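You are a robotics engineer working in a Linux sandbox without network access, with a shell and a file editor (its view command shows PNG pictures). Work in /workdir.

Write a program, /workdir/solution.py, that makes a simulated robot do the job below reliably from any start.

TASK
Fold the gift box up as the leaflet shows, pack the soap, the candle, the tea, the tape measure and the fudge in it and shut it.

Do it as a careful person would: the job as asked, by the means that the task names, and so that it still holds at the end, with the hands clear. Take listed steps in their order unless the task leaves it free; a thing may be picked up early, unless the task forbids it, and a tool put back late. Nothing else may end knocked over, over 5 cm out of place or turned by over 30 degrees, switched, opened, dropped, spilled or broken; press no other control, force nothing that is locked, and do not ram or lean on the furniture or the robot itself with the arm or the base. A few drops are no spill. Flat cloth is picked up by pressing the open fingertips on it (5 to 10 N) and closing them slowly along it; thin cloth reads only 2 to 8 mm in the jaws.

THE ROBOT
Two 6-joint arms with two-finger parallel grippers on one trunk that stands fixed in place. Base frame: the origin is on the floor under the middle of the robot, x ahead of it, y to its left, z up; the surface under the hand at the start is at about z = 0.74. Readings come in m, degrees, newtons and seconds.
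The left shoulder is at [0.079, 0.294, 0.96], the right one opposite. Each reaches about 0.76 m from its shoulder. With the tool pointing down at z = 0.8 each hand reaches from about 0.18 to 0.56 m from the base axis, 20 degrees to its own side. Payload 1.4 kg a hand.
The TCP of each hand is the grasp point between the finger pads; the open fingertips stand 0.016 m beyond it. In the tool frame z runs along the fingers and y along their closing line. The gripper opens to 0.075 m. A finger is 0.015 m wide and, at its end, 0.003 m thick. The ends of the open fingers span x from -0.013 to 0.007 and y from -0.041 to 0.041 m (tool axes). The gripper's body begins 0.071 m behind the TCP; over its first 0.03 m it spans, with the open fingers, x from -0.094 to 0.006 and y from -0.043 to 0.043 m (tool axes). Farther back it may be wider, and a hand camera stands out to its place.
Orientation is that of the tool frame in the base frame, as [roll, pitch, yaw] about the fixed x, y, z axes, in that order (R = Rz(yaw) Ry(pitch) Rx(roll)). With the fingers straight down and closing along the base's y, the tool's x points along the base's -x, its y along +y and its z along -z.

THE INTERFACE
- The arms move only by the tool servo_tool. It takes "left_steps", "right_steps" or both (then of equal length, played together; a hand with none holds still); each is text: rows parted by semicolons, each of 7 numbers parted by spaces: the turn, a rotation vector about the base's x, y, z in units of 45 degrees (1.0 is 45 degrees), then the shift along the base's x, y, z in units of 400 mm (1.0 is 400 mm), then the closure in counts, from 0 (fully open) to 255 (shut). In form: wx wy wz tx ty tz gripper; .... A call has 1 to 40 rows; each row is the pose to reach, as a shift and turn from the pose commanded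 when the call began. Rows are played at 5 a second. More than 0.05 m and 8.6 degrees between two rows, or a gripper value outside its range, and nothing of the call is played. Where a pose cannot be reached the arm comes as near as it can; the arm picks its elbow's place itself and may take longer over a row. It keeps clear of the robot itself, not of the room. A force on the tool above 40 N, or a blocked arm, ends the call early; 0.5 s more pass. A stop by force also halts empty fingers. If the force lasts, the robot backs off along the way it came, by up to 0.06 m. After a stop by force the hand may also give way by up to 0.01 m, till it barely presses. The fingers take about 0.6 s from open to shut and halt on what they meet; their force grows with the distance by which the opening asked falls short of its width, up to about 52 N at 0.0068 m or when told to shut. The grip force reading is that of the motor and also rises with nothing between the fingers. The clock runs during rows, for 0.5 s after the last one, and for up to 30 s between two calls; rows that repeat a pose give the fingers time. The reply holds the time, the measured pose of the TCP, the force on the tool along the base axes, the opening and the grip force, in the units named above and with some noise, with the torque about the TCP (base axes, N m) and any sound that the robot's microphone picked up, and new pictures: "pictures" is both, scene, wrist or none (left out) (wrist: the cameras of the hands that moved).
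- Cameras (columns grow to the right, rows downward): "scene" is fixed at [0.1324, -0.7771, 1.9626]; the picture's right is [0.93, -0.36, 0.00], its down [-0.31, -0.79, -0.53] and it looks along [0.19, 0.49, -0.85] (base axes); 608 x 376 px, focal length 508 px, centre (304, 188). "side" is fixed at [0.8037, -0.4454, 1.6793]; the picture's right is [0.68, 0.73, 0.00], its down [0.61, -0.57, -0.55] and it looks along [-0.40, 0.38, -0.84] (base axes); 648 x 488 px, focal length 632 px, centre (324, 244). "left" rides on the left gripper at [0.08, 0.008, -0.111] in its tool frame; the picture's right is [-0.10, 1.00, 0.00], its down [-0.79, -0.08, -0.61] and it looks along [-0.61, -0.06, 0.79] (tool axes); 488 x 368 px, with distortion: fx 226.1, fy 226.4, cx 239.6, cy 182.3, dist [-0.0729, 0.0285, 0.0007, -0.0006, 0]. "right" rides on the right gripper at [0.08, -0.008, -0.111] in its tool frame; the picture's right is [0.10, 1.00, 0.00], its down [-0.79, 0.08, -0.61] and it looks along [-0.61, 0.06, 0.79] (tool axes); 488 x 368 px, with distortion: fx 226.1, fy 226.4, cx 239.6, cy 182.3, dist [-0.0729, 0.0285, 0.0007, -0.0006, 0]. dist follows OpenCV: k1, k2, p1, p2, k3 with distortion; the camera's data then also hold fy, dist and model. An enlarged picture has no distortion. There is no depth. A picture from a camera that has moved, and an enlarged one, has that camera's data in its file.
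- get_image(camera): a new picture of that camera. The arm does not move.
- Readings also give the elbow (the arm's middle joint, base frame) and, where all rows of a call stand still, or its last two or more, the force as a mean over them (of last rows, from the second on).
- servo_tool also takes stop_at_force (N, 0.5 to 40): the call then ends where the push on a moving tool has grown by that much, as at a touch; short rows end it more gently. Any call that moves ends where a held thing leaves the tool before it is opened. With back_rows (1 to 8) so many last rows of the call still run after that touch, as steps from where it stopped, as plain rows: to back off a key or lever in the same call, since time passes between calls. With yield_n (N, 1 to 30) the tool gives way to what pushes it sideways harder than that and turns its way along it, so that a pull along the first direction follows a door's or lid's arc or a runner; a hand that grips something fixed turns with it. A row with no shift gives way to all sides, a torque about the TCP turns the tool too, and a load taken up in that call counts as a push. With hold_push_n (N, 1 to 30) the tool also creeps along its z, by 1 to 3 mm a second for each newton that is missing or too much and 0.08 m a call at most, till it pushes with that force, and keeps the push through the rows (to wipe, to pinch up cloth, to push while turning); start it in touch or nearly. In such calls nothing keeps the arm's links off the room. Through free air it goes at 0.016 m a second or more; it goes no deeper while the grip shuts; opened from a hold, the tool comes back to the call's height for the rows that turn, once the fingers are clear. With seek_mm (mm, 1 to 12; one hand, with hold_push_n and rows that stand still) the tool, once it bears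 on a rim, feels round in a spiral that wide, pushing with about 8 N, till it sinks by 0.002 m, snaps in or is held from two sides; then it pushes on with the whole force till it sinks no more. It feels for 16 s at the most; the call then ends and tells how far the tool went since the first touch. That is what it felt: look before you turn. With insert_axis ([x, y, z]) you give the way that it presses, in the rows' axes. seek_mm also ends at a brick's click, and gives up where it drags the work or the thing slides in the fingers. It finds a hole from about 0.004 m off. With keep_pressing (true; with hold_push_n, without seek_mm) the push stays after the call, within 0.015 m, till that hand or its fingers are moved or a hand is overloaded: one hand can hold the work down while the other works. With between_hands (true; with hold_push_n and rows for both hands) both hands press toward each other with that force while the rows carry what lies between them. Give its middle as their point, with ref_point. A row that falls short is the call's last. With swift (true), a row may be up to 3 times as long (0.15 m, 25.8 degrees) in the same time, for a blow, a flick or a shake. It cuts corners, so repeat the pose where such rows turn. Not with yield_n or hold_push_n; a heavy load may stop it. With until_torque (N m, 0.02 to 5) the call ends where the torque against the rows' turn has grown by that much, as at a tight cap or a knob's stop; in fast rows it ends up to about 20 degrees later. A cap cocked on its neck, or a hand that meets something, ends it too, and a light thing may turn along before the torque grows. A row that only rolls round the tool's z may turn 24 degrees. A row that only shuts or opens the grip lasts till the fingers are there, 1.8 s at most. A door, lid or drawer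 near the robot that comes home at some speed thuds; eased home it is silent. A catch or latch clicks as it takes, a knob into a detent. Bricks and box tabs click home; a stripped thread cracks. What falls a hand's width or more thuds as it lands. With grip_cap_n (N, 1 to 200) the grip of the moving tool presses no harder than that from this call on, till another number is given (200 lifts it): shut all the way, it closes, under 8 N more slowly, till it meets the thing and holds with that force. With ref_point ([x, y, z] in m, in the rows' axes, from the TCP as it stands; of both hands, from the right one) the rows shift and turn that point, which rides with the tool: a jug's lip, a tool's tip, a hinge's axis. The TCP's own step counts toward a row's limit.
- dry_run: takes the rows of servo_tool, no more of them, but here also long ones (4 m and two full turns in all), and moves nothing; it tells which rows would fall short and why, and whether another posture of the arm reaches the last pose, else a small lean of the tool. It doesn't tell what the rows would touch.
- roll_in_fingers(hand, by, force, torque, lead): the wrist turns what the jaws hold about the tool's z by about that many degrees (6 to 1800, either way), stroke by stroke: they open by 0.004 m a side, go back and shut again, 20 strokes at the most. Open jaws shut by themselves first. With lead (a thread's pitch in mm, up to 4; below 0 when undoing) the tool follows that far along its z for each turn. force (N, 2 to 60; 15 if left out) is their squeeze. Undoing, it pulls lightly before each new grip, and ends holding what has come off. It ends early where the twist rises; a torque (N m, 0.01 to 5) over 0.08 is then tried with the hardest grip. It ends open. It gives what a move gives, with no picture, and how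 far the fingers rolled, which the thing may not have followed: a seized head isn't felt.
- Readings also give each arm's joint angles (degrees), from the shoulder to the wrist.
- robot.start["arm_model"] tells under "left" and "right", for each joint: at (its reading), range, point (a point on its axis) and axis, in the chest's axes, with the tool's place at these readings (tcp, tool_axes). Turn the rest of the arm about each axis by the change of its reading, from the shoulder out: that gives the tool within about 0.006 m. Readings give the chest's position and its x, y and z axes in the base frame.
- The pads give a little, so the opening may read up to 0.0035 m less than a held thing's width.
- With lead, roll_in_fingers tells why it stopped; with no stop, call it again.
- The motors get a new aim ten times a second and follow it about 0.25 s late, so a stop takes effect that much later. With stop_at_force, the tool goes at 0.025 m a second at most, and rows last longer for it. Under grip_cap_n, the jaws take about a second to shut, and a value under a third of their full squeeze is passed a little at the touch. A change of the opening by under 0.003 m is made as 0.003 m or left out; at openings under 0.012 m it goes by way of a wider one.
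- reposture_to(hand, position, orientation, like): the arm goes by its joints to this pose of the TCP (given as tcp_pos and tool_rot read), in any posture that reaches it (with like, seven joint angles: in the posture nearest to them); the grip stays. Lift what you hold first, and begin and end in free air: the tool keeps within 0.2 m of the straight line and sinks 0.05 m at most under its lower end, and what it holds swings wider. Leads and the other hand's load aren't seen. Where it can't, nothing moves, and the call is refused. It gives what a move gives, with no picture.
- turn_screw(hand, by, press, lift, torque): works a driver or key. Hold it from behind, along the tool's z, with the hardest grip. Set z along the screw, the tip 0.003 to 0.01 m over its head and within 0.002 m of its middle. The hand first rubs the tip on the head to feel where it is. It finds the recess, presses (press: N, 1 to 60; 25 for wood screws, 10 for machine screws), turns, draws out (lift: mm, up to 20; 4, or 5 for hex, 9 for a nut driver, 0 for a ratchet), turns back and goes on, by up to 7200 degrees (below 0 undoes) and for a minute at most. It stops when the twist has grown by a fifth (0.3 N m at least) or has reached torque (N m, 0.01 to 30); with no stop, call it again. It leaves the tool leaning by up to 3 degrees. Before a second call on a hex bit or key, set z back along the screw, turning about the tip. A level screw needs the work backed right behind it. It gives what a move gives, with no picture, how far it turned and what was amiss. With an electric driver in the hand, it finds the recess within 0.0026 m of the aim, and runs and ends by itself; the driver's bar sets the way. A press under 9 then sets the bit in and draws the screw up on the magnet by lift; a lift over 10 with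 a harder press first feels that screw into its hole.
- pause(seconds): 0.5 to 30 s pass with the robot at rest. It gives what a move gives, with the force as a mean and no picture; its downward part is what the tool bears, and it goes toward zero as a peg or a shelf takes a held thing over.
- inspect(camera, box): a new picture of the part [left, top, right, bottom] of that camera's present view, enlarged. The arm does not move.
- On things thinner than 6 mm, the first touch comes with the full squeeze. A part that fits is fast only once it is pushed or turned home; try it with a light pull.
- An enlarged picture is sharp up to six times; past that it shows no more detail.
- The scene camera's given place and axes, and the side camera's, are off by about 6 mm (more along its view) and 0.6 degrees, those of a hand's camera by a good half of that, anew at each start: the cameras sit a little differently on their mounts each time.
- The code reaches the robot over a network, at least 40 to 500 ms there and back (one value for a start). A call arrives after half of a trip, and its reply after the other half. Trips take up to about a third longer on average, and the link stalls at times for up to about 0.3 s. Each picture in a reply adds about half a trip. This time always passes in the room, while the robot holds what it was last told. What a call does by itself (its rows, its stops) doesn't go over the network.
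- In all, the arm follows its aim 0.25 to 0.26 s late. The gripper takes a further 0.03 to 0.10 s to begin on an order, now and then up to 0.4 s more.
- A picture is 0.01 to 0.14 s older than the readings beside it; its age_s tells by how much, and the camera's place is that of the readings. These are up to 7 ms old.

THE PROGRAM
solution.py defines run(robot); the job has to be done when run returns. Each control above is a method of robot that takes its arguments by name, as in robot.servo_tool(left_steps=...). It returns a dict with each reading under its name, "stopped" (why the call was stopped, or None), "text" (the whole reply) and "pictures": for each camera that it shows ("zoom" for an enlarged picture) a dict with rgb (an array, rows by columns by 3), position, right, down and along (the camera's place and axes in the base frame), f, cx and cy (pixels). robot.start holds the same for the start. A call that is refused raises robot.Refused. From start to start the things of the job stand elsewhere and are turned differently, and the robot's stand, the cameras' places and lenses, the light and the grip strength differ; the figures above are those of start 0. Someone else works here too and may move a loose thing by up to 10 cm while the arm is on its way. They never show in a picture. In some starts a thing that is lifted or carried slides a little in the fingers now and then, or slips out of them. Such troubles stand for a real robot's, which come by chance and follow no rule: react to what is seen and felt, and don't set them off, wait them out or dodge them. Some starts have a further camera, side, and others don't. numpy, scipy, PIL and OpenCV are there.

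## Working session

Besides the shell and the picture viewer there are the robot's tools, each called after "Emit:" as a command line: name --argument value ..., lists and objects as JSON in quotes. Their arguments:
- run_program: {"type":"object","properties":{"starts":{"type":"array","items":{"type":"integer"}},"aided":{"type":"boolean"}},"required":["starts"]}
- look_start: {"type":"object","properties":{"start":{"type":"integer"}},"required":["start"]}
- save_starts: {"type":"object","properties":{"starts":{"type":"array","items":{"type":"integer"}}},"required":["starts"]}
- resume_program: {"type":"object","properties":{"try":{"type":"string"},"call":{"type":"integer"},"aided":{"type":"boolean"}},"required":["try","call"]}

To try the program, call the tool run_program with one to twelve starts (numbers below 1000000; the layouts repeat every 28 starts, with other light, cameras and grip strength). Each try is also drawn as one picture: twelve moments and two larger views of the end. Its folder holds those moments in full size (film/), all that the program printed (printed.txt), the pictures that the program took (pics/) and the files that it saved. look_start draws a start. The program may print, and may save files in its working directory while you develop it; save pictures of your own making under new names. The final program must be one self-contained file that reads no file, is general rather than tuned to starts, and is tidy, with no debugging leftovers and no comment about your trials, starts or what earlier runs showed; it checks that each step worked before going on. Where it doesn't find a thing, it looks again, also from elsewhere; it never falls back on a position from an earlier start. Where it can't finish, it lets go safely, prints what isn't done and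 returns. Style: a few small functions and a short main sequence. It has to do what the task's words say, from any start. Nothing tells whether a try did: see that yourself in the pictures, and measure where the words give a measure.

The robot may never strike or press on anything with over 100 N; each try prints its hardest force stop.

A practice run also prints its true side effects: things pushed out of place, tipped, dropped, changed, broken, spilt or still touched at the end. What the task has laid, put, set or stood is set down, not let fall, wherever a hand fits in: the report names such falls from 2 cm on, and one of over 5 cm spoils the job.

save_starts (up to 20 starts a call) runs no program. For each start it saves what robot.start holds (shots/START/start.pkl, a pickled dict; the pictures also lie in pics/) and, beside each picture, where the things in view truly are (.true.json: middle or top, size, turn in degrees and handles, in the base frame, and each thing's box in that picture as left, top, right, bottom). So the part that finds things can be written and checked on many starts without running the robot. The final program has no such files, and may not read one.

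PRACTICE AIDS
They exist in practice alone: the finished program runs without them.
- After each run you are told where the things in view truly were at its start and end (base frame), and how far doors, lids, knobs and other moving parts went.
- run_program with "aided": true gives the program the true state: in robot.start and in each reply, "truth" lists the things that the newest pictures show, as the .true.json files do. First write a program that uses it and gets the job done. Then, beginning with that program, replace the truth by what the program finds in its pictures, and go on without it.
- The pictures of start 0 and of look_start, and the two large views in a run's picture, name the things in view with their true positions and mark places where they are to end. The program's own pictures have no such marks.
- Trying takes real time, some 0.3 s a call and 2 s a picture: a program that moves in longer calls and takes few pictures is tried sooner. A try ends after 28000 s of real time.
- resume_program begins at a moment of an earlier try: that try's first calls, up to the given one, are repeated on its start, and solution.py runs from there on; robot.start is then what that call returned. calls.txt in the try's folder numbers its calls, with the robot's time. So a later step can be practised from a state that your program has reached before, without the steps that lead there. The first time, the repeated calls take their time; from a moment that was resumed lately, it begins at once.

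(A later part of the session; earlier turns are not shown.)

```bash
cd /workdir && cat dev/fold.py dev/tray.py
```

```text
# ---------------------------------------------------------------- folding a panel up between the fingers

BEND = {'RS': 156, 'LS': 156, 'IW': 45, 'RLW': 167, 'LLW': 167, 'LF': 170}
STANDS = {'RS': 79, 'LS': 79, 'IW': 4.5, 'RLW': 87, 'LLW': 87, 'LF': 87}


def unit(degrees):
    return np.array([0, np.cos(np.radians(degrees)), np.sin(np.radians(degrees))])


def tilt(job, name):
    return job.angles[name] + job.angles['WT'] * (name == 'IW')


def tilted(name, angle):
    """The angles of the creases that bend when a panel is tilted so far; the inner wall has two."""
    return {'WT': angle / 2, 'IW': angle / 2} if name == 'IW' else {name: angle}


class Straddle:
    """The hand astride a crease, closing across it. Points are in the crease's frame, with y outward and z up."""

    def __init__(self, job, name, along, flip, slant):
        self.name = name
        self.crease = folded({**job.angles, **tilted(name, 0)})[next(iter(tilted(name, 0)))] @ shift(along)
        self.turn = spin('z', 90 - 90 * flip) @ spin('y', -slant)

    def edge(self, angle):
        """The lower corner of the panel's free edge."""
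        return (self.name == 'IW') * WIDTH['WT'] * unit(angle / 2) + WIDTH[self.name] * unit(angle) + CARD / 2 * unit(angle - 90)

    def jaws(self, B, inner, lean, opening, *forces):
        """Pose, opening and push, given the inner fingertip's place and the lean toward the inside."""
        H = B @ self.crease
        T = H @ pose(inner + opening / 2 * unit(lean) + (0, 0, .003 * max(0, unit(lean)[2]))) @ spin('x', 180 + lean) @ self.turn
        return T, opening, FREE + wrench(T, *((apply(H, p), H[:3, :3] @ f) for p, f in forces))


class Stroke(Straddle):
    """One fingertip holds the card down inside a crease, while the other finger brings the panel up and over.

    The panel's edge cannot slide on the pad until it stands steeply to the closing line, so at first the
    hand rolls with it. A flat panel thus rises only a little; the next stroke gets farther round it."""

    def __init__(self, job, name, along, flip, slant, most):
        super().__init__(job, name, along, flip, slant)
        self.start = tilt(job, name)
        self.flat = self.edge(self.start)[2] < .0045
        free = WIDE - self.edge(self.start)[1]
        inside = max(.012, free / 2 - .002) if self.flat else np.clip(free - .008, .012, WIDTH[name] + .008)
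        self.inner = np.array([0, -inside, CARD / 2])
        self.steps, most = [], min(most, 30 if self.flat else 90)
        grip = 0 if self.flat else (self.edge(self.start) - self.inner)[2]
        for angle in np.arange(self.start, BEND[name] + 1.75, 3.5):
            span, over = self.edge(angle) - self.inner, .8 * WIDTH[name] * unit(angle) + CARD / 2 * unit(angle - 90) - self.inner
            rolling = np.degrees(np.arctan2(span[2], span[1]) - np.arcsin(min(1, grip / norm(span))))
            if (rolling > most + 1 and angle - most < 58) or (angle - 90 > most and (inside * unit(most)[2] < .019 or inside < WIDTH[name] * unit(180 - angle)[1] + .005)):
                break
            lean = min(most, max(rolling, angle - 85))
            self.steps.append((angle, lean if angle < 130 else min(lean, np.degrees(np.arctan2(over[2], over[1])))))

    def touch(self, angle, lean):
        """Where the outer finger meets the panel."""
        beyond = (self.edge(angle) - self.inner) @ unit(lean + 90) / (unit(angle) @ unit(lean + 90))
        return self.edge(angle) - unit(angle) * (beyond if angle - 90 > lean else 0)

    def row(self, B, angle, lean, opening=None, force=23):
        outer, bend = self.touch(angle, lean), min(1, (angle - self.start) / 12)
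        lift = CREASE / norm(outer) * bend * unit(angle + 90)
        return self.jaws(B, self.inner, lean, opening or (outer - self.inner) @ unit(lean), (outer, lift), (self.inner, (0, -4 * bend, -force) - lift))


def strokes(job, name):
    ways, card = [], rim(job.angles, .01, without=[name, 'IW', 'WT'])
    span = {'RS': .045, 'LS': .045, 'IW': 0}.get(name, .03)
    for along, flip, slant, most in itertools.product({-span, 0, span}, (1, -1), (-24, -12, 0, 12, 24), (38, 30)):
        stroke = Stroke(job, name, along, flip, slant, most)
        steepest = max(stroke.steps, key=lambda step: step[::-1])
        first, last = (stroke.row(np.eye(4), *step, WIDE)[0] for step in (stroke.steps[0], steepest))
        keys = np.array([first, stroke.row(np.eye(4), *steepest)[0], shift(z=.06) @ first, last @ shift(z=-.04)])
        gap = min(clear_of_box(T, width, card) for T, width in zip(keys, (WIDE, .03, WIDE, WIDE)))
        if gap > 0:
            cost = abs(along) * 30 + (slant / 12) ** 2 + (38 - most) * .5 + 500 * max(0, .006 - gap)
            rests = apply(stroke.crease, [stroke.inner, stroke.edge(0) * stroke.flat])
            ways += [Way(hand, keys, .07, cost, rests, [21, 15], stroke=stroke) for hand in SIDE]
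    return ways


def make_stroke(job, name, way):
    hand, stroke, B = way.hand, way.stroke, job.box
    first, last = stroke.steps[0], stroke.steps[-1]
    rows = [stroke.row(B, *step) for step in stroke.steps]
    T, _, push = stroke.row(B, first[0], -1 * stroke.flat, WIDE)
    rest(job, OTHER[hand])
    travel(job, hand, shift(z=.07) @ T, WIDE, height=.06)
    job.move(hand, shift(z=.009) @ T, step=.012)
    job.settle(hand)
    job.press(hand, T, push)
    note(job, 'pressed %s inside %.0f to %.0f lean %.0f' % (name, -1000 * stroke.inner[1], *last))
    if stroke.flat:
        tight, cap = .014, 18
        closing = [(T, width, push) for width in np.r_[np.linspace(WIDE, rows[0][1], 5), [rows[0][1] - tight] * 5]]
    else:
        tight, cap = .003, 14 if last[0] < 135 else 20
        closing = [stroke.row(B, *first, width) for width in np.linspace(WIDE, rows[0][1], 4)]
        closing += [(rows[0][0], rows[0][1] - .006, rows[0][2])] * 2
    job.play(hand, closing, grip_cap_n=cap)
    note(job, 'closed')
    if job.opening(hand) < rows[0][1] - .01:
        raise Trouble('the finger missed the edge')
    job.play(hand, [(T, width - tight, push) for T, width, push in rows[1:] + rows[-1:] * 4])
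    note(job, 'top')
    job.angles.update(tilted(name, .6 * (last[0] - 12 * len(tilted(name, 0)))))
    steepest = max(stroke.steps, key=lambda step: step[::-1])
    undo = rows[:stroke.steps.index(steepest):-2]
    job.play(hand, undo + [stroke.row(B, *steepest, width, 20) for width in np.r_[np.arange(stroke.row(B, *steepest)[1], WIDE, .004), WIDE]])
    back_off(job, hand, WIDE, .04)


def fold_panel(job, name):
    for _ in range(14):
        if tilt(job, name) > STANDS[name]:
            return
        way, = arrange(job, lambda: [strokes(job, name)], lambda: [strokes(imagined(job, **{name: 45}), name)] * (name != 'IW'))
        with attempt(job, way.hand, [name]):
            make_stroke(job, name, way)
    raise Trouble('the %s does not stay up' % name)


def fold_up(job, *names):
    """Fold these panels up, the handiest first."""
    names = list(names)
    while names:
        names.sort(key=lambda name: best(job, strokes(job, name))[1])
        fold_panel(job, names.pop())


# ---------------------------------------------------------------- ears and front wall: one hand works, one holds the box down


WALL = -.088
BEND.update(RFE=161, LFE=161, RBE=164, LBE=164)
STANDS.update(RFE=84, LFE=84, RBE=86, LBE=86)


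def pins(hand, places):
    def way(x, y):
        poses = lambda B: upright(hand, apply(B, [(x, y, CARD), (x, y, .07)]), None, 4, 14)
        return Way(hand, poses, .06, abs(x) * 40, [(x, y, 0)], [14])
    return [way(x, y) for x, y in places]


def pin(job, ways, work, poses, force):
    """Hold the box down with open fingertips, as far from the working hand as need be."""
    q = job.arms[work].solve(poses)

    def worth(way):
        T = way.poses(job.box)[0]
        gap = min(between_arms(job, {work: q, way.hand: job.arms[way.hand].solve(T)}).min(),
                  clear_of_box(T, way.width, apply(poses, hand_points(.05)).reshape(-1, 3)), clear_of_box(poses, .05, apply(T, hand_points(way.width))))
        return min(way.score(job, job.box[None])[0], 12) - 400 * max(0, .05 - gap) - 30 * norm(T[:2, 3] - poses[0, :2, 3]), gap
    way = max(ways, key=worth)
    T, above = way.poses(job.box)
    note(job, 'pin at %s: %s' % (way.rests, np.round(worth(way), 3)))
    travel(job, way.hand, above, way.width)
    job.move(way.hand, shift(z=.01) @ T, step=.02)
    job.press(way.hand, T, down(force))


def ear_hold(job, name, flip, angles):
    """Poses that hold an ear by its faces from above, its side wall upright."""
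    side = PANELS[name][0]
    E = np.array([folded({**job.angles, side: 90, name: angle})[name] for angle in angles])
    return planar(*apply(E, (0, .044, 0))[:, :2].T, np.degrees(np.arctan2(flip * E[:, 1, 1], flip * E[:, 0, 1]))) @ shift(z=.025) @ DOWN


def ear_steps(job, name):
    hand = job.front if name[1] == 'F' else OTHER[job.front]
    ways = []
    for flip in (1, -1):
        T = ear_hold(job, name, flip, (job.angles[name], 50, 100, BEND[name], 90))
        ways.append(Way(hand, np.r_[T, shift(z=.045) @ T[[0, -1]]], .03, flip=flip))
    places = itertools.product((-.03, 0, .03), (.06, .116, .17, .21) if name[1] == 'F' else (-.045,) if job.angles['FW'] > 10 else (-.06, -.116, -.17))
    return [ways, pins(OTHER[hand], places)]


def turn_ear(job, name, way):
    hand = way.hand
    T = ear_hold(job, name, way.flip, np.r_[np.arange(job.angles[name], BEND[name], 6), [BEND[name]] * 10, np.linspace(BEND[name], 96, 10)])
    T = job.box @ T
    if not job.arms[OTHER[hand]].push.any():
        rest(job, hand)
        pin(job, ear_steps(job, name)[1], hand, T, 14)
    top = apply(job.box @ folded(job.angles)[name], (0, .044, 0))
    top = 2 * top - apply(job.box @ folded({**job.angles, PANELS[name][0]: 90})[name], (0, .044, 0))
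    over = pose((*top[:2], .025), T[0, :3, :3])
    travel(job, hand, shift(z=.05) @ over, .065)
    job.move(hand, over, step=.015)
    job.play(hand, [(between(over, T[0], t), .065 * (1 - t), FREE) for t in (.2, .4, .6, .8, 1, 1, 1, 1, 1, 1)], grip_cap_n=20)
    note(job, 'holds ' + name)
    job.play(hand, [(P, 0, FREE) for P in T[:-10]]); note(job, 'top')
    job.play(hand, [(P, 0, FREE) for P in T[-10:]])
    job.angles[name] = 88
    back_off(job, hand, .035)


def fold_ear(job, name, then=None):
    for _ in range(4):
        if job.angles[name] > STANDS[name]:
            return
        way = arrange(job, lambda: ear_steps(job, name), lambda: ear_steps(job, then) if then else [])[0]
        with attempt(job, way.hand, [name]):
            turn_ear(job, name, way)
    raise Trouble('the ear %s does not stay in' % name)


def fold_ears(job):
    for first, second in (('RFE', 'LFE'), ('RBE', 'LBE')):
        fold_ear(job, first, second)
        fold_ear(job, second)
        for hand in SIDE:
            rest(job, hand)


class Front(Straddle):
    """The hand across the front wall, which rises together with the inner wall as one long flap."""

    REACH = WIDTH['FW'] + WIDTH['WT'] + WIDTH['IW']

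    def __init__(self, job, flip, slant):
        super().__init__(job, 'FW', 0, flip, slant)
        self.wall, self.fold = (job.angles['FW'], min(tilt(job, 'IW'), 130)) if job.angles['FW'] > 30 else (48, 10)

    def by_outer(self, B, outer, lean, opening, force=(0, 0, 0)):
        return self.jaws(B, outer - opening * unit(lean), lean, opening, (outer, force))

    def lifting(self, B):
        """The outer finger slips under the flap's edge and carries it up."""
        rows = [self.by_outer(B, vec(0, self.REACH + .014, z), -35, .05) for z in (.06, .04, .025, .012, .006, .002)]
        rows += [self.by_outer(B, vec(0, self.REACH + y, 0), -35, .05, (0, -2, -3)) for y in np.arange(.014, -.009, -.0025)]
        for angle in np.arange(2, 89, 3.5):
            radius, lean, opening, thrust = (np.interp(angle, (0, 40, 88), v) for v in ((.096, .086, .084), (-35, -30, -15), (.05, .04, .03), (4, 2, 0)))
            rows.append(self.by_outer(B, radius * unit(angle), lean, opening, 3 * min(1, angle / 12) * unit(angle + 90) - thrust * unit(angle)))
        return rows + rows[-1:] * 2 + [self.by_outer(B, radius * unit(angle), -15, .03) for radius, angle in ((.09, 70), (.1, 55), (.12, 50), (.14, 50))]

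    def wiping(self, B, wall, fold, press, inward):
        """The inner finger wipes the inner wall down, while the outer one backs the front wall."""
        out, along = unit(wall - 90), np.interp(fold, (110, 150), (.037, .043))
        inner = WIDTH['FW'] * unit(wall) + WIDTH['WT'] * unit(wall + fold / 2) + along * unit(wall + fold) + CARD / 2 * unit(wall + fold - 90)
        inner = inner + vec(0, np.interp(fold, (70, 110), (.003, 0)), 0)
        lean = np.interp(fold, (90, 150), (-20, -5))
        opening = .055 if fold < 75 or wall < 78 else (np.interp(fold, (75, 105), (.012, CARD / 2)) - inner @ out) / (unit(lean) @ out)
        wipe = press * (unit(wall + 90 + fold) + np.interp(fold, (110, 125), (0, .6)) * unit(wall + fold))
        return self.jaws(B, inner, lean, opening, (inner, wipe), (inner + opening * unit(lean), -inward * out))

    def rolling(self, B):
        """Midway the front wall has to lean out, or it stands between the sides and these keep the ears too high."""
        keys = [(90, 22, 8, 0), (90, 44, 8, 0), (90, 65, 8, 0), (84, 80, 8, -2), (80, 95, 8, -2), (80, 110, 8, 0),
                (80, 125, 8, 3), (82, 140, 8, 6), (85, 150, 8, 9), (87, 160, 7, 10)]
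        keys = [key for key in keys if key[1] > self.fold]
        if self.fold < 85:
            keys = [(wall, self.fold, press, 0) for wall, press in zip(np.linspace(self.wall - 18, 90, 4), (0, 0, 2, 3))] + keys
            rows = [self.wiping(B, *keys[0])]
        else:
            rows = [self.by_outer(B, .032 * unit(wall) + CARD / 2 * unit(wall - 90), -30, WIDE, force * unit(wall + 90))
                    for wall, force in np.linspace((self.wall - 15, 0), (80, 7), 10)]
            keys = keys[:1] + keys
        rows = [(shift(z=z) @ rows[0][0], *rows[0][1:]) for z in (.06, .04, .02)] + rows
        return rows + [self.wiping(B, *key) for a, b in zip(keys, keys[1:]) for key in np.linspace(a, b, 5)[1:]]

    def seating(self, B, downward):
        T, _, push = self.by_outer(B, vec(0, CARD / 2, .009), 0, .011, (0, -4, -downward))
        return [(T, 0, push)] * 6


def front_steps(job):
    ways = []
    for flip, slant in itertools.product((1, -1), (-15, 0, 15)):
        front = Front(job, flip, slant)
        rows = front.rolling(np.eye(4))[::-1] + front.lifting(np.eye(4)) * (job.angles['FW'] <= 30)
        keys = [row[0] for row in rows[::6]]
        ways.append(Way(job.front, np.array(keys), .05, abs(slant) * .2, [(0, -.085, 0), (0, -.21, 0)], [8], front=front))
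    holds = []
    for yaw, slant in itertools.product((0, 90, 180, 270), (-15, 0, 15)):
        T = shift(0, .035, CARD) @ spin('y', slant) @ spin('x', -26) @ spin('z', yaw) @ DOWN
        holds.append(Way(OTHER[job.front], np.array([T, shift(z=.07) @ T]), 0, abs(slant) * .1, [(0, .035, 0)], [18]))
    return [ways, holds]


def roll_front(job, way):
    hand, other = way.hand, job.arms[OTHER[way.hand]]
    lifting, rolling = way.front.lifting(job.box), way.front.rolling(job.box)
    rest(job, hand)
    pin(job, front_steps(job)[1], hand, np.array([row[0] for row in lifting + rolling]), 18)
    pinned = (other.goal, other.width, other.push)
    if job.angles['FW'] <= 30:
        travel(job, hand, lifting[0][0], lifting[0][1], height=.06)
        job.play(hand, lifting)
    travel(job, hand, rolling[0][0], rolling[0][1], height=.08)
    job.play(hand, rolling[:-24], grip_cap_n=14)
    parts = [(rolling[k:][:4] + [rolling[k + 3]], 14) for k in range(-24, 0, 4)]
    for rows, cap in parts + [(way.front.seating(job.box, downward), cap) for downward, cap in ((0, 30), (0, 200), (10, 200), (10, 20))]:
        with contextlib.suppress(Slipped):
            job.play_together({hand: rows, other.hand: [pinned] * len(rows)}, grip_cap_n=cap)
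        note(job, 'rolling')
    job.angles.update(tilted('IW', 170), FW=88, RS=88, LS=88, RFE=90, LFE=90)
    back_off(job, hand, .03)
    back_off(job, other.hand)


def wall_presses(job):
    ways = []
    for hand, yaw, slant in itertools.product(SIDE, (90, 270), (-10, 0, 10)):
        T = shift(0, WALL + .001, .052) @ spin('y', slant) @ spin('z', yaw) @ DOWN
        ways.append(Way(hand, np.array([T, shift(z=.03) @ T]), 0, abs(slant) * .2, [(0, WALL, 0)], [22]))
    return ways


def seat_front(job, way):
    T, above = way.poses(job.box)
    rest(job, OTHER[way.hand])
    travel(job, way.hand, above, 0, height=.08)
    job.move(way.hand, shift(z=.012) @ T, step=.01)
    job.settle(way.hand)
    job.press(way.hand, T, down(26)); note(job, 'seated')
    back_off(job, way.hand)


def lock_front(job):
    for _ in range(2):
        if job.angles['FW'] <= 30:
            fold_panel(job, 'IW')
        way = arrange(job, lambda: front_steps(job))[0]
        with attempt(job, way.hand, ['FW', 'IW']):
            roll_front(job, way)
        if tilt(job, 'IW') > 155:
            way, = arrange(job, lambda: [wall_presses(job)])
            with attempt(job, way.hand, ['IW']):
                seat_front(job, way)
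        if tilt(job, 'IW') > 172:
            return
    raise Trouble('the inner wall does not click in')
```

```bash
cd /workdir && cat dev/pack.py dev/lid.py dev/job.py dev/dbg.py
```

```text
# ---------------------------------------------------------------- moving the things

LOW_HOLD = .008


def grips(name, slants, skews=(0,), shifts=(0,)):
    """Fingertip poses in a thing's frame, across its narrow side, and how much each is worth less."""
    turn, slant, skew, back = (a.ravel() for a in np.meshgrid(np.arange(0, 360, THINGS[name].alike), slants, skews, shifts))
    G = spin('z', turn) @ shift(-back, 0, LOW_HOLD + abs(slant) * 1e-4) @ spin('z', skew) @ spin('y', -slant) @ DOWN
    return G, abs(slant) * .1 + abs(skew) * .2 + back * 200


def free_of_others(job, name, T, width):
    """Whether the fingers, open so wide, miss the other things."""
    P = apply(T, [(x, y * (width / 2 + .004), 0) for x in (-.015, .006) for y in (1, -1)])
    free = np.ones(T.shape[:-2], bool)
    for other, place in job.things.items():
        if other != name:
            free &= (abs(apply(inv(place), P)[..., :2]) > np.array([THINGS[other].length, THINGS[other].width]) / 2 + .002).any(-1).all(-1)
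    return free


def picking(job, name, hand, G):
    T = job.things[name] @ G
    return np.min([ease(job, hand, P, WIDE) for P in (T, T @ shift(z=-.08), shift(z=.06) @ T)], 0) - 10 * ~free_of_others(job, name, T, .07)


def plan_carry(job, name, places, worth, G, cost):
    """The best score, hand, grip and place to take a thing to."""
    found = []
    for hand in SIDE:
        pick = picking(job, name, hand, G)
        for k in np.flatnonzero(pick > 1):
            put = np.minimum(ease(job, hand, places @ G[k], .06), ease(job, hand, shift(z=.06) @ places @ G[k], .06))
            score = np.where(put > 3, np.minimum(np.minimum(put, pick[k]), 12) - cost[k] + worth, -99)
            found.append((score.max(), hand, G[k], places[score.argmax()]))
    return max(found, key=lambda f: f[0], default=(-99, None, None, None))


def reach_for(job, name, hand, G):
    """Bring the open hand over a thing and look. True if it lies about where the grip was planned for."""
    before = job.things[name]
    rest(job, OTHER[hand])
    travel(job, hand, before @ G @ shift(z=-.08), WIDE)
    return look_for(job, name, hand) and (apart(before, job.things[name]) < (.012, .17)).all()


def carry(job, name, hand, G, place, height):
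    """Take a thing to a place, with the fingertips so high on the way. True if it was set down there."""
    thing, arm, done = THINGS[name], job.arms[hand], False
    if not reach_for(job, name, hand, G):
        return False
    T = shift(z=floor_under(job, job.things[name])) @ job.things[name] @ G
    with contextlib.suppress(Slipped):
        job.move(hand, T @ shift(z=-.045), T, step=.012, hold=1)
        job.grip(hand, 0, 7, grip_cap_n=thing.squeeze)
        note(job, 'picked ' + name)
        if abs(job.opening(hand) - thing.width) < .01:
            x, _, z = (inv(T) @ arm.tip())[:3, 3]
            job.move(hand, shift(z=height) @ T, step=.015)
            T = place @ G @ shift(x, 0, z)
            travel(job, hand, shift(z=height) @ T, height=height)
            job.move(hand, shift(z=.026) @ T, step=.012)
            job.settle(hand); note(job, 'above')
            job.move(hand, T, step=.006, hold=1); note(job, 'down')
            job.things[name], done = planar(*place[:2, 3], heading(place)), True
    job.grip(hand, max(job.opening(hand), thing.width - .002) + .008, 4, grip_cap_n=200)
    out = arm.goal @ shift(z=-.025)
    job.move(hand, out, shift(z=max(0, .09 - out[2, 3])) @ out, step=.012)
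    look_for(job, name, hand)
    return done


def draw_nearer(job, name):
    """Pull a thing that no grip reaches toward the robot, with the shut fingertips on the far part of its top, lest it tip."""
    thing, centre = THINGS[name], job.things[name][:3, 3]
    hand = min(SIDE, key=lambda hand: norm(SHOULDER[hand] - centre))
    way = np.degrees(np.arctan2(*(centre - SHOULDER[hand])[1::-1]))
    pulls = apply(spin('z', way + np.arange(-45, 46, 15)), (-.08, 0, 0))
    others = np.vstack([apply(job.box, rim(job.angles))] + [apply(T, THINGS[other].outline()) for other, T in job.things.items() if other != name])
    gaps = norm((centre + pulls)[:, None] - others).min(-1) - thing.radius
    pull = pulls[np.argmax(gaps.clip(max=.01) - .5 * norm(centre + pulls - SHOULDER[hand]))]
    beyond, lean, roll = (a.ravel() for a in np.meshgrid(np.linspace(-.004, thing.width / 2 - .008, 4), np.arange(30, 63, 2), np.arange(-100, 101, 10)))
    T = pose(centre + (0, 0, HEIGHT) - np.outer(beyond, pull / norm(pull))) @ spin('z', way) @ spin('y', -lean) @ spin('z', roll) @ DOWN
    T, lean, beyond, roll = (a[abs(T[:, 2, 1]) < .64] for a in (T, lean, beyond, roll))  # else the finger's slippery back touches, not its pad
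    bare = copy.copy(job)
    bare.things = {other: place for other, place in job.things.items() if other != name}
    score = np.min([ease(bare, hand, pose(d) @ T, 0) for d in (np.zeros(3), pull, (0, 0, .04))], 0)
    k = np.argmax(score.clip(max=5) - .05 * lean + 100 * beyond); T = T[k]
    log('draw', name, 'score %.1f' % score[k], I_(pull * 1000), beyond[k], lean[k], roll[k])
    if score.max() < 0:
        raise Trouble('the %s is out of reach' % name)
    if reach_for(job, name, hand, inv(job.things[name]) @ shift(z=.02) @ T):
        T = pose(job.things[name][:3, 3] - centre) @ T
        job.move(hand, shift(z=.03) @ T, shift(z=.01) @ T, step=.012, width=0, hold=1)
        job.settle(hand)
        job.press(hand, T, down(4)); note(job, 'on top')
        job.move(hand, pose(pull) @ T, step=.006, push=down(4) + np.r_[25 * pull, 0, 0, 0]); note(job, 'drawn')
        job.things[name] = pose(pull) @ job.things[name]
        job.move(hand, shift(z=.04) @ job.arms[hand].goal, shift(z=.04) @ job.arms[hand].goal @ shift(z=-.04), step=.012)
        job.grip(hand, WIDE, 1)
        look_for(job, name, hand)


def parking(job, name):
    """Places at the table's ends, and what each is worth."""
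    x, y, turn = (a.ravel() for a in np.meshgrid(job.edge + np.arange(.06, .34, .015), [.44, .47, .5, .53, .56], np.arange(-60, 300, 30)))
    y = y * np.sign(job.things[name][1, 3])
    P = planar(x, y, turn)
    free = (off_leaflet(job, P[:, :3, 3]) > .1) & (y > job.ends[0] + .06) & (y < job.ends[1] - .06) & (np.hypot(x - .06, abs(y) - .3) < .53)
    free &= norm(P[:, None, :3, 3] - apply(job.box, rim(job.angles))).min(-1) > .06
    for other, place in job.things.items():
        if other != name:
            free &= norm(P[:, :2, 3] - place[:2, 3]) > .092
    way = np.degrees(np.arctan2(abs(y) - .3, x - .06)) * np.sign(y)
    return P[free], (60 * (abs(y) - .53) - 30 * (x - job.edge) - .05 * abs(wrap(turn - way, 180)))[free]


def clear_table(job):
    """Put the things at the table's ends, where they are in easy reach and out of the blank's way."""
    left = [name for name in THINGS if abs(job.things[name][1, 3]) < .485
            or max(picking(job, name, hand, grips(name, (0, 8, 16))[0]).max() for hand in SIDE) < 8]
    for _ in range(16):
        if not left:
            return look_at_box(job, job.front)
        left.sort(key=lambda name: -abs(job.things[name][1, 3]))
        for name in left:
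            score, hand, G, place = plan_carry(job, name, *parking(job, name), *grips(name, (-10, 0, 10, 20, 30, 40, 48), (-25, 0, 25), (0, .012)))
            if score > -50:
                log('park', name, hand, '%.1f' % score, I_(place[:2, 3] * 1000))
                if carry(job, name, hand, G, place, .045):
                    left.remove(name)
                break
        else:
            draw_nearer(job, left[0])
    raise Trouble('the things cannot be cleared away')


def packed(job, name):
    """Whether a thing lies in the box, clear of where the lid's wings and flap go."""
    P = apply(inv(job.box) @ job.things[name], THINGS[name].outline())
    return (abs(P[:, 0]) < .078).all() and (abs(P[:, 1] - .005) < .084).all()


def placings(job, name):
    """The ways to put a thing in its slot, held so that it can also be picked up."""
    x, y, turn, lean = THINGS[name].slot
    slot = shift(x, y, CARD) @ spin('z', turn) @ shift(z=.001 * (lean != 0) + LOW_HOLD) @ spin('x', lean) @ shift(z=-LOW_HOLD)
    ways = []
    for hand, slant in itertools.product(SIDE, (-8, 0, 8, 16, 24)):
        G, cost = grips(name, [slant])
        pick = picking(job, name, hand, G)
        for flip in (0, 180) * int(pick.max() > 3):
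            T = slot @ spin('z', flip) @ G[0]
            ways.append(Way(hand, np.array([T, shift(z=.07) @ T]), .06, cost[0] + max(0, 10 - pick.max()), grip=G[pick.argmax()]))
    return ways


def pack(job, name):
    for _ in range(5):
        way, = arrange(job, lambda: [placings(job, name)], lambda: [placings(job, other) for other in THINGS if not packed(job, other)])
        carry(job, name, way.hand, way.grip, way.poses(job.box)[0] @ inv(way.grip), .072)
        look_at_box(job, way.hand)
        T = inv(job.box) @ job.things[name]; log('placed', name, I_(T[:2, 3] * 1000), '%.0f' % heading(T), 'slot', THINGS[name].slot, packed(job, name))
        if (abs(T[:2, 3]) < .08).all():
            return
    raise Trouble('the %s is not in the box' % name)


def pack_all(job):
    for name in THINGS:
        pack(job, name)


# ---------------------------------------------------------------- shutting the lid


def swung(job, angle):
    """The panels' frames with the lid swung up so far from the table, 180 being shut."""
    back = np.interp(angle, (0, 40, 95, 130, 180), (0, 27, 62, 84, 90))
    return folded({**job.angles, 'BW': back, 'LID': angle - back})


def wall_holds(job):
    ways = []
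    for yaw, slant in itertools.product((0, 180), (-24, -12, 0, 12, 24)):
        T = shift(0, WALL, .027) @ spin('y', slant) @ spin('z', yaw) @ DOWN
        ways.append(Way(job.front, np.array([T, shift(z=.055) @ T]), .04, abs(slant) * .1, [(0, WALL, 0)], [8]))
    return ways


def flap_hold(job, angle, yaw, slant):
    return swung(job, angle)['LF'] @ shift(y=.017) @ spin('x', 90) @ spin('z', yaw) @ spin('y', slant)


def flap_lifts(job):
    ways = []
    for yaw, slant, top in itertools.product((0, 180), (-30, -15, 0, 15), (63, 54, 45)):
        T = np.array([flap_hold(job, angle, yaw, slant) for angle in (0, top / 2, top)])
        ways.append(Way(OTHER[job.front], np.r_[T, T[:2] @ shift(z=-.05)], .04, abs(slant) * .1 + (63 - top) * .3, grip=(yaw, slant), top=top))
    return ways


def behind_lid(job, B, angle, yaw, slant):
    """The shut fingers on the lid's outside. They slide toward its crease as it comes over, which keeps the box from tipping."""
    L = B @ swung(job, angle)['LID']
    along, lean = np.interp(angle, (0, 115, 165), (.148, .15, .125)), np.interp(angle, (30, 90, 160), (42, 30, 15))
    tip = apply(L, (0, along, -CARD / 2 - .003 * np.cos(np.radians(min(90, angle / 2)))))
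    R = (B @ spin('x', -lean) @ spin('y', slant) @ spin('z', yaw) @ DOWN)[:3, :3]
    return pose(tip, R), 0, np.r_[CREASE / along * np.clip(angle / 150, 0, 1) * L[:3, 2], 0, 0, 0]


def lid_sweeps(job):
    ways = []
    for yaw, slant in itertools.product((0, 90, 180, 270), (-30, -15, 0, 15, 30)):
        T = np.array([behind_lid(job, np.eye(4), angle, yaw, slant)[0] for angle in (180, 6, 45, 90, 135)])
        ways.append(Way(OTHER[job.front], np.r_[T, T[:2] @ shift(z=-.06)], 0, abs(slant) * .05, forces=[12], grip=(yaw, slant)))
    return ways


def hold_wall(job, way):
    T, above = way.poses(job.box)
    travel(job, way.hand, above, way.width)
    job.move(way.hand, T, step=.012)
    job.grip(way.hand, 0, 5, grip_cap_n=40)
    job.play(way.hand, [(T, 0, down(force)) for force in (2, 4, 6, 6)])
    note(job, 'holds wall')


def lift_lid(job, way):
    T = np.array([job.box @ flap_hold(job, angle, *way.grip) for angle in np.arange(0, way.top + 1, 3)])
    travel(job, way.hand, T[0] @ shift(z=-.055), .04)
    job.move(way.hand, T[0], step=.012)
    job.grip(way.hand, 0, 5, grip_cap_n=20)
    job.play(way.hand, [(P, 0, FREE) for P in T] + [(T[-1], 0, FREE)] * 3, pictures='both'); note(job, 'lifted'); fixed_view(job, at=(0, .1, .08), w=130)
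    job.play(way.hand, [(P, 0, FREE) for P in T[:int(.35 * len(T)):-2]])
    back_off(job, way.hand, .05, .055)


def sweep_lid(job, way, holder):
    hand = way.hand
    rows = {angle: behind_lid(job, job.box, angle, *way.grip) for angle in range(6, 181, 3)}
    T = rows[6][0]
    travel(job, hand, job.box @ shift(0, .07, .08) @ inv(job.box) @ T, 0, height=.07)
    job.move(hand, job.box @ shift(0, .06, 0) @ inv(job.box) @ T, T, step=.02)
    for a, b in ((6, 60), (60, 90), (90, 118)):
        job.play(hand, [row for angle, row in rows.items() if a <= angle < b], pictures='both'); note(job, 'swept %d' % b); fixed_view(job, at=(0, .05, .08), w=130)
    arm = job.arms[holder]
    job.play(holder, [(arm.goal, 0, FREE)] * 2 + [(arm.goal, .03, FREE)] * 3, grip_cap_n=200)
    job.move(holder, shift(z=.035) @ arm.goal, job.box @ shift(0, -.08, .05) @ inv(job.box) @ arm.goal, step=.015)
    for a, b in ((118, 140), (140, 160), (160, 170), (170, 181)):
        job.play(hand, [row for angle, row in rows.items() if a <= angle < b], pictures='both'); note(job, 'swept %d' % b); fixed_view(job, at=(0, 0, .06), w=110)
    for f in (6, 12, 20):
        job.play(hand, [(rows[180][0], 0, down(f))] * 4, pictures='both'); note(job, 'pressed %d' % f)
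    fixed_view(job, at=(0, 0, .04), w=100)
    job.play(hand, job.line(hand, shift(z=.01) @ rows[180][0], step=.002, hold=2), pictures='both'); note(job, 'eased')
    job.play(hand, job.line(hand, shift(z=.06) @ rows[180][0], step=.01, hold=2), pictures='both'); note(job, 'up')
    fixed_view(job, at=(0, 0, .04), w=100)


def shut_lid(job):
    hold, lift, sweep = arrange(job, lambda: [wall_holds(job), flap_lifts(job), lid_sweeps(job)])
    log('lift', lift.grip, lift.top, 'sweep', sweep.grip)
    hold_wall(job, hold)
    lift_lid(job, lift)
    look_at_box(job, lift.hand, ['BW', 'LID'])
    sweep_lid(job, sweep, hold.hand)


class Job(Rig):
    """The robot, and what it knows of the table and all that is on it."""

    def __init__(self, robot):
        super().__init__(robot)
        self.sight, self.gains = Sight(robot.start), {}
        eye = np.subtract(robot.start['pictures']['scene']['position'], (0, 0, .74))
        self.aside = {hand: out_of_sight(arm, eye) for hand, arm in self.arms.items()}
        self.angles = dict.fromkeys(PANELS, 0.)
        self.things = {}


import pickle, base64, time
np.set_printoptions(precision=4, suppress=True, linewidth=170)
_LOG = open('out.txt', 'w')
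_N = [0]
def log(*a):
    print(*a, file=_LOG, flush=True)
def box_pose(truth):
    b = {t['name']: t for t in truth}
    if 'gift box' not in b: return None
    c, yaw = np.array(b['gift box']['centre']), b['gift box']['yaw']
    if 'gift box lid' in b and 'centre' in b['gift box lid']:
        d = np.array(b['gift box lid']['centre']) - c
        y2 = np.degrees(np.arctan2(d[1], d[0])) - 90
        if norm(d[:2]) > .2 and abs(wrap(y2 - yaw)) < .8: yaw = y2
    return planar(*c[:2], yaw)
def short(n):
    return ''.join(w[0] for w in n.split()).upper() if n not in ('lid',) else 'LID'
def true_angles(r):
    return {short(t['name'][9:]): round(t['now'], 1) for t in r.get('truth', []) if 'now' in t}
def cal8(g):
    x = np.array([0.01322, 0.00102, -0.00486, 0.0014, -0.02191, 0.00088, -0.01167, 0.00363, 0.00643, 0.0281, 0.00969, -0.00982, -0.00143, -0.00138, -0.01006, -0.0001, 0.00406, 0.00419, -0.01617, 0.00846, 0.00167, 0.05641, 0.02362, 0.02681, -0.0016, -0.00121, 0.00245, -0.00284, 0.00526, 0.0042])
    for h, k in (('left', 6), ('right', 18)):
        a = g.arms[h]
        a.stand = pose((0, 0, .22)) @ twist(x[:6]) @ pose((0, 0, -.96)); a.offset = x[k:k + 6]; a.goal = a.tip()
I_ = lambda v: ','.join('%.0f' % x for x in v)
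_A = {}
def changed(g):
    new = {k: v for k, v in true_angles(g.now).items() if abs(v - _A.get(k, 0)) > .7}
    _A.update(new)
    return ' '.join('%s=%.1f' % kv for kv in sorted(new.items()))
def note(g, tag=''):
    B = g.box
    log('[%d %.0fs]' % (_N[0], g.now['time_s']), tag, changed(g),
        *['| %s %s d %s F %s w %.1f f %.0f' % (h[0], I_((inv(B) @ a.tip())[:3, 3] * 1000), I_(B[:3, :3].T @ (a.tip() - a.goal)[:3, 3] * 1000), I_(B[:3, :3].T @ g.now[h + '_wrist_force']),
          g.now[h + '_grip_width'] * 1000, g.now[h + '_grasp_force']) for h, a in g.arms.items() if a.goal[2, 3] < .06])
_SH = []
def closeup(g, h, w=60, c=(240, 160)):
    z = g.robot.inspect(camera=h, box=[c[0] - w, c[1] - w * 3 // 4, c[0] + w, c[1] + w * 3 // 4])
    add_shot(z['pictures']['zoom']['rgb'][::-1, ::-1])
def fixed_view(g, cam='side', at=(0, 0, .02), w=70):
    if not hasattr(g, '_fv'):
        try: g._fv = cam, g.robot.get_image(camera=cam)['pictures'][cam]
        except g.robot.Refused: g._fv = 'scene', g.robot.get_image(camera='scene')['pictures']['scene']
    cam, p = g._fv
    X = np.array([p['right'], p['down'], p['along']]) @ (apply(g.box, at) + (0, 0, .74) - p['position'])
    c = (p['cx'] + p['f'] * X[0] / X[2], p['cy'] + p['f'] * X[1] / X[2])
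    z = g.robot.inspect(camera=cam, box=[int(v) for v in (c[0] - w, c[1] - w * 3 // 4, c[0] + w, c[1] + w * 3 // 4)])
    add_shot(z['pictures']['zoom']['rgb']); return z
def add_shot(im, n=4):
    im = cv2.resize(np.ascontiguousarray(im), (400, 300), interpolation=cv2.INTER_AREA)
    im = (255 * (im / 255.) ** .7).astype(np.uint8).copy()
    cv2.putText(im, str(len(_SH)), (4, 16), 0, .6, (255, 255, 0), 2)
    _SH.append(im); S = _SH + [0 * im] * (-len(_SH) % n)
    cv2.imwrite('sheet.png', np.vstack([np.hstack(S[i:i + n]) for i in range(0, len(S), n)])[..., ::-1])
class Counted:
    def __init__(self, robot):
        self.robot, self.start, self.Refused = robot, robot.start, robot.Refused
    def __getattr__(self, name):
        def call(**k):
            _N[0] += 1
            r = self.last = getattr(self.robot, name)(**k)
            for l in r.get('text', '').split('\n'):
                if not l.startswith(('time_s', 'left_', 'right_', 'chest', 'left joints', 'right joints', 'truth', 'stops so far')) and l.strip() and name in ('servo_tool', 'pause'): log('  NOTE', _N[0], l.replace('the force on the tool passed its limit', 'LIMIT').replace('(the readings are from after the stop); the commanded pose is now the measured one', '')[:160], *[r[h + '_wrist_force'] for h in SIDE if r['stopped']])
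            return r
        return call
def checkpoint(g, name, say=1):
    d = {k: v for k, v in g.__dict__.items() if k not in ('robot', 'now', 'arms', 'pics', 'sight', 'scene')}
    d['_sight'] = g.sight.__dict__; d['_scene'] = {k: getattr(g.scene, k) for k in ('camera', 'q', 'given', 'lens', 'dist', 'size')} if hasattr(g, 'scene') else None
    pickle.dump((_N[0], d, {h: a.__dict__ for h, a in g.arms.items()}), open('cp_%s.pkl' % name, 'wb'))
    if say: log('CHECKPOINT', name, _N[0])
def restore(g, blob):
    _N[0], d, arms = pickle.loads(base64.b64decode(blob))
    g.sight.__dict__.update(d.pop('_sight')); g.scene = View.__new__(View); g.scene.__dict__.update(d.pop('_scene')); g.__dict__.update({'aside': {h: s * np.radians(60) for h, s in SIDE.items()}, **d})
    for h, a in arms.items(): g.arms[h].__dict__.update(a if 'way' in a else dict(a, way=np.sign(a['lead']), lead=np.sign(a['lead'])))
def stages(robot, steps):
    r = Counted(robot)
    if RESUME and 'left_joint angles' not in r.start: r.start = r.pause(seconds=.5); extra = 1
    else: extra = 0
    if not RESUME: g = Job(r)
    else:
        g = Job.__new__(Job); Rig.__init__(g, r); g.sight = Sight.__new__(Sight)
        done, blob = RESUME[min(RESUME, key=lambda t: abs(t + .7 * extra - r.start['time_s']))]
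        restore(g, blob); _N[0] += extra; steps = steps[[n for n, _ in steps].index(done) + 1:]
    try:
        for name, step in steps:
            step(g); checkpoint(g, name)
    except Trouble as e:
        log('TROUBLE', e)
    except Exception:
        import traceback; log(traceback.format_exc())
_V = []
def keep_view(job, view, shot):
    r = job.robot.last; _V.append(r.get('truth', []))
    d = dict(n=_N[0], camera=view.camera, shot={k: v for k, v in shot.items() if k != 'rgb'}, png=cv2.imencode('.png', shot['rgb'])[1], gains=job.gains[view.camera], q=view.q, truth=r.get('truth'),
             x=job.sight.x.copy(), P=job.sight.P.copy(), angles=dict(job.angles), box=getattr(job, 'box', None), mounts=job.sight.mounts,
             read={h: joints(h, job.now) for h in SIDE}, rawq={h: a.q for h, a in job.arms.items()}, way={h: a.way for h, a in job.arms.items()}, time=job.now['time_s'], tag=_TAG[0], things=dict(job.things), D=getattr(job, 'D', None))
    with open('views.pkl', 'ab') as f: pickle.dump(d, f)
_TAG = [None]
FALLBACK = True
_look_at_box, _look_for, _survey = look_at_box, look_for, survey
def survey(job):
    _survey(job)
    t = box_pose(_V[-1])
    if t is not None: job.D = job.box @ inv(t)
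    log('time', job.now['time_s'], 'edge %.3f' % job.edge, I_(np.array(job.ends) * 1000), 'box', I_(job.box[:2, 3] * 1000), '%.0f' % heading(job.box))
def look_at_box(job, hand, turned=(), slid=.008):
    _TAG[0] = (hand, list(turned), slid); before = job.box; t0 = time.process_time()
    _look_at_box(job, hand, turned, slid); _TAG[0] = None
    truth = _V[-2] + _V[-1]; t = box_pose(truth); M = inv(before) @ job.box
    s = '[%d %.0fs %.1f] look moved %s fits %d/%d%s' % (_N[0], job.now['time_s'], time.process_time() - t0, I_(np.r_[M[:2, 3] * 1000, heading(M)]), *job.sight.counts.sum(1), '' if job.seen else ' UNSURE')
    A = true_angles({'truth': truth})
    if t is None or not hasattr(job, 'D'):
        s += ' ' + ' '.join('%s=%.0f' % (n, job.angles[n]) for n in NAMES if n in turned or abs(job.angles[n] - _A.get(n, 0)) > 3); _A.update(job.angles)
    else:
        E = inv(job.D @ t) @ job.box; s += ' err %s,%.1f' % (I_(E[:2, 3] * 1000), heading(E))
        if norm(E[:2, 3]) > .007 or abs(heading(E)) > 2.5:
            s += ' BOXWRONG'
            if FALLBACK: job.box = job.D @ t
        if 'IW' in A and 'WT' in A: A['IW'] = A['WT'] = (A['IW'] + A['WT']) / 2
        for n, a in A.items():
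            e = job.angles[n] - a; bad = abs(e) > (3 if n in ('IW', 'WT') else 6)
            if n != 'WT' and (n in turned or abs(e) > 3 or abs(a - _A.get(n, 0)) > 2): s += ' %s=%.1f(%+.1f)%s' % (n, a, e, '!' * int(bad)); _A[n] = a
            if bad and FALLBACK: job.angles[n] = a
    log(s); checkpoint(job, str(_N[0]), 0)
def look_for(job, name, hand):
    _TAG[0] = name; before = job.things[name]
    seen = _look_for(job, name, hand); _TAG[0] = None
    t = [t for t in _V[-1] if t['name'] == name]; M = inv(before) @ job.things[name]
    s = '[%d %.0fs] %s moved %s' % (_N[0], job.now['time_s'], name, I_(np.r_[M[:2, 3] * 1000, heading(M)]))
    if t and hasattr(job, 'D'):
        E = inv(job.D @ planar(*t[0]['centre'][:2], t[0]['yaw'])) @ job.things[name]; s += ' err %s z %.0f' % (I_(np.r_[E[:2, 3] * 1000, wrap(heading(E), THINGS[name].alike)]), t[0]['centre'][2] * 1000)
    log(s)
    return seen
ALL = [('survey', survey), ('clear', clear_table), ('sides', lambda j: fold_up(j, 'LS', 'RS')), ('ears', fold_ears), ('front', lock_front), ('wings', lambda j: fold_up(j, 'LF', 'LLW', 'RLW')), ('pack', pack_all), ('shut', shut_lid)]
```

```bash
cd /workdir && cat tmp/dry.py; cat tmp/sum.sh; cat tmp/lg.sh; for s in 0 10 12; do echo == $s; grep -n "robot's body\|meet" runs/074_start$s/out.txt | cut -c1-260 | head -5; tail -3 runs/074_start$s/calls.txt | cut -c1-200; ls runs/074_start$s | head -20; done
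```

```text
import sys, pickle, re, numpy as np
src = open('/workdir/solution.py').read().replace("open('out.txt', 'w')", "open('/dev/null', 'w')")
exec(src)
out = pickle.load(open('/workdir/runs/032_start8/dry.pkl', 'rb'))
class A: pass
arm = A(); arm.hand = 'right'; arm.stand = shift(z=-.74); arm.offset = np.zeros(6)
ok, bad, why = [], [], {}
for Q, t in out:
    m = re.search(r'\(row (\d+): ([^;]*)', t)
    if m:
        k = int(m[1]) - 1; why[m[2]] = why.get(m[2], 0) + 1
        if 'body' in m[2]: bad.append(Q[k]); ok += list(Q[max(0, k - 3):k])
    else: ok += list(Q[-3:])
ok, bad = np.array(ok), np.array(bad)
print(why, len(ok), len(bad))
def gaps(Q, B):
    P, r = arm_points(arm, Q, .016)
    return outside(P, B) - r
for B in (BOARD, np.array([[-.2, -.42, .06], [.17, .42, .16]]), np.array([[-.2, -.45, .05], [.18, .45, .16]]), np.array([[-.2, -.45, .1], [.18, .45, .16]])):
    g = gaps(bad, B); o = gaps(ok, B)
    print('bad', np.sort(g.min(1) * 1000).round()[::-1][:25]); print(' which', g.argmin(1)[np.argsort(-g.min(1))][:25]); print('ok', np.percentile(o.min(1) * 1000, [0, 2, 5, 10, 20, 30, 50]).round())
g = gaps(bad, BOARD); P, r = arm_points(arm, bad, .016)
for i in np.argsort(-g.min(1))[:14]:
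    print(np.degrees(bad[i]).round(), g[i].min().round(3), g[i].argmin(), P[i, g[i].argmin()].round(3), 'cam', P[i, 24:32].mean(0).round(3))
print()
Pb, r = arm_points(arm, bad, .016); Po, _ = arm_points(arm, ok, .016)
def G(P, x):
    B = np.array([[-.2, -x[1], x[2]], [x[0], x[1], x[3]]])
    base = np.array([[-.2, -.3 - x[5], .1], [x[4], -.3 + x[5], .27]])
    d = np.maximum(B[0] - P, P - B[1]); a = np.where(d.max(-1) < 0, d.max(-1), outside(P, B))
    return (np.minimum(a, outside(P, base)) - r).min(-1)
from scipy.optimize import differential_evolution as de
f = lambda x: 6 * np.sum(np.clip(G(Pb, x) / .005 + .5, 0, 2)) + np.sum(np.clip(.5 - G(Po, x) / .005, 0, 2))
s = de(f, [(.14, .22), (.38, .5), (.03, .14), (.14, .22), (.05, .2), (.02, .1)], seed=1, maxiter=40, popsize=12, polish=False)
print(s.x.round(3), s.fun, np.sort(G(Pb, s.x) * 1000).round()[::-1][:25], np.percentile(G(Po, s.x) * 1000, [0, 2, 5, 10, 20, 30, 50]).round())
#!/bin/bash
for d in $(ls -d /workdir/runs/$1*); do f=$d/out.txt
echo "${d##*/}: $(grep CHECKPOINT $f | awk '{printf "%s@%s ", $2, $3}') stops $(grep -c 'LIMIT' $f) wrong $(grep -c 'BOXWRONG' $f)/$(grep -c '!' $f)/$(grep -c UNSURE $f) of $(grep -c 'look moved' $f) | $(grep 'TROUBLE\|Error' $f | tail -1 | cut -c1-90)"; done
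#!/bin/bash
# lg.sh RUN FROM_STAGE [width]
sed -n "/CHECKPOINT $2/,\$p" /workdir/runs/$1*/out.txt | sed 's/ w 0.0 f [0-9]*//g; s/look moved/LK/; s/inside/in/; s/ fits / /; s/\[\([0-9]*\) [0-9]*s[ 0-9.]*\]/\1/; s/  */ /g' | grep -v '^ File\|^trying' | awk '/ LK |^spot|^drag|^lead|CHECK|TROUBLE/{if (l!="") print l; l=""; print; next} {l=l " ;" $0} END {print l}' | cut -c1-${3:-260}
== 0
8:  NOTE 14 left hand out of reach, approached as far as the arm can: row 14 (row 14: the arm would meet the robot's body; short by 0.021 m and 2.0 degrees)
12 24.3 s servo_tool
13 24.8 s get_image
14 28.8 s servo_tool
calls.txt
film
film.png
out.txt
pics
printed.txt
solution.py
views.pkl
== 10
14:  NOTE 25 right hand out of reach, approached as far as the arm can: row 12 (row 12: the arm would meet the robot's body; short by 0.026 m and 5.0 degrees)
23 50.4 s get_image
24 55.8 s servo_tool
25 59.6 s servo_tool
calls.txt
film
film.png
out.txt
pics
printed.txt
solution.py
views.pkl
== 12
154:  NOTE 338 left hand out of reach, approached as far as the arm can: row 10 (row 10: the arm would meet the robot's body; short by 0.004 m and 1.0 degrees)
339 725.5 s servo_tool
340 725.6 s inspect
341 725.8 s get_image
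calls.txt
cp_108.pkl
cp_119.pkl
cp_130.pkl
cp_141.pkl
cp_152.pkl
cp_163.pkl
cp_174.pkl
cp_184.pkl
cp_190.pkl
cp_201.pkl
cp_212.pkl
cp_223.pkl
cp_234.pkl
cp_245.pkl
cp_256.pkl
cp_267.pkl
cp_278.pkl
cp_289.pkl
cp_300.pkl
```

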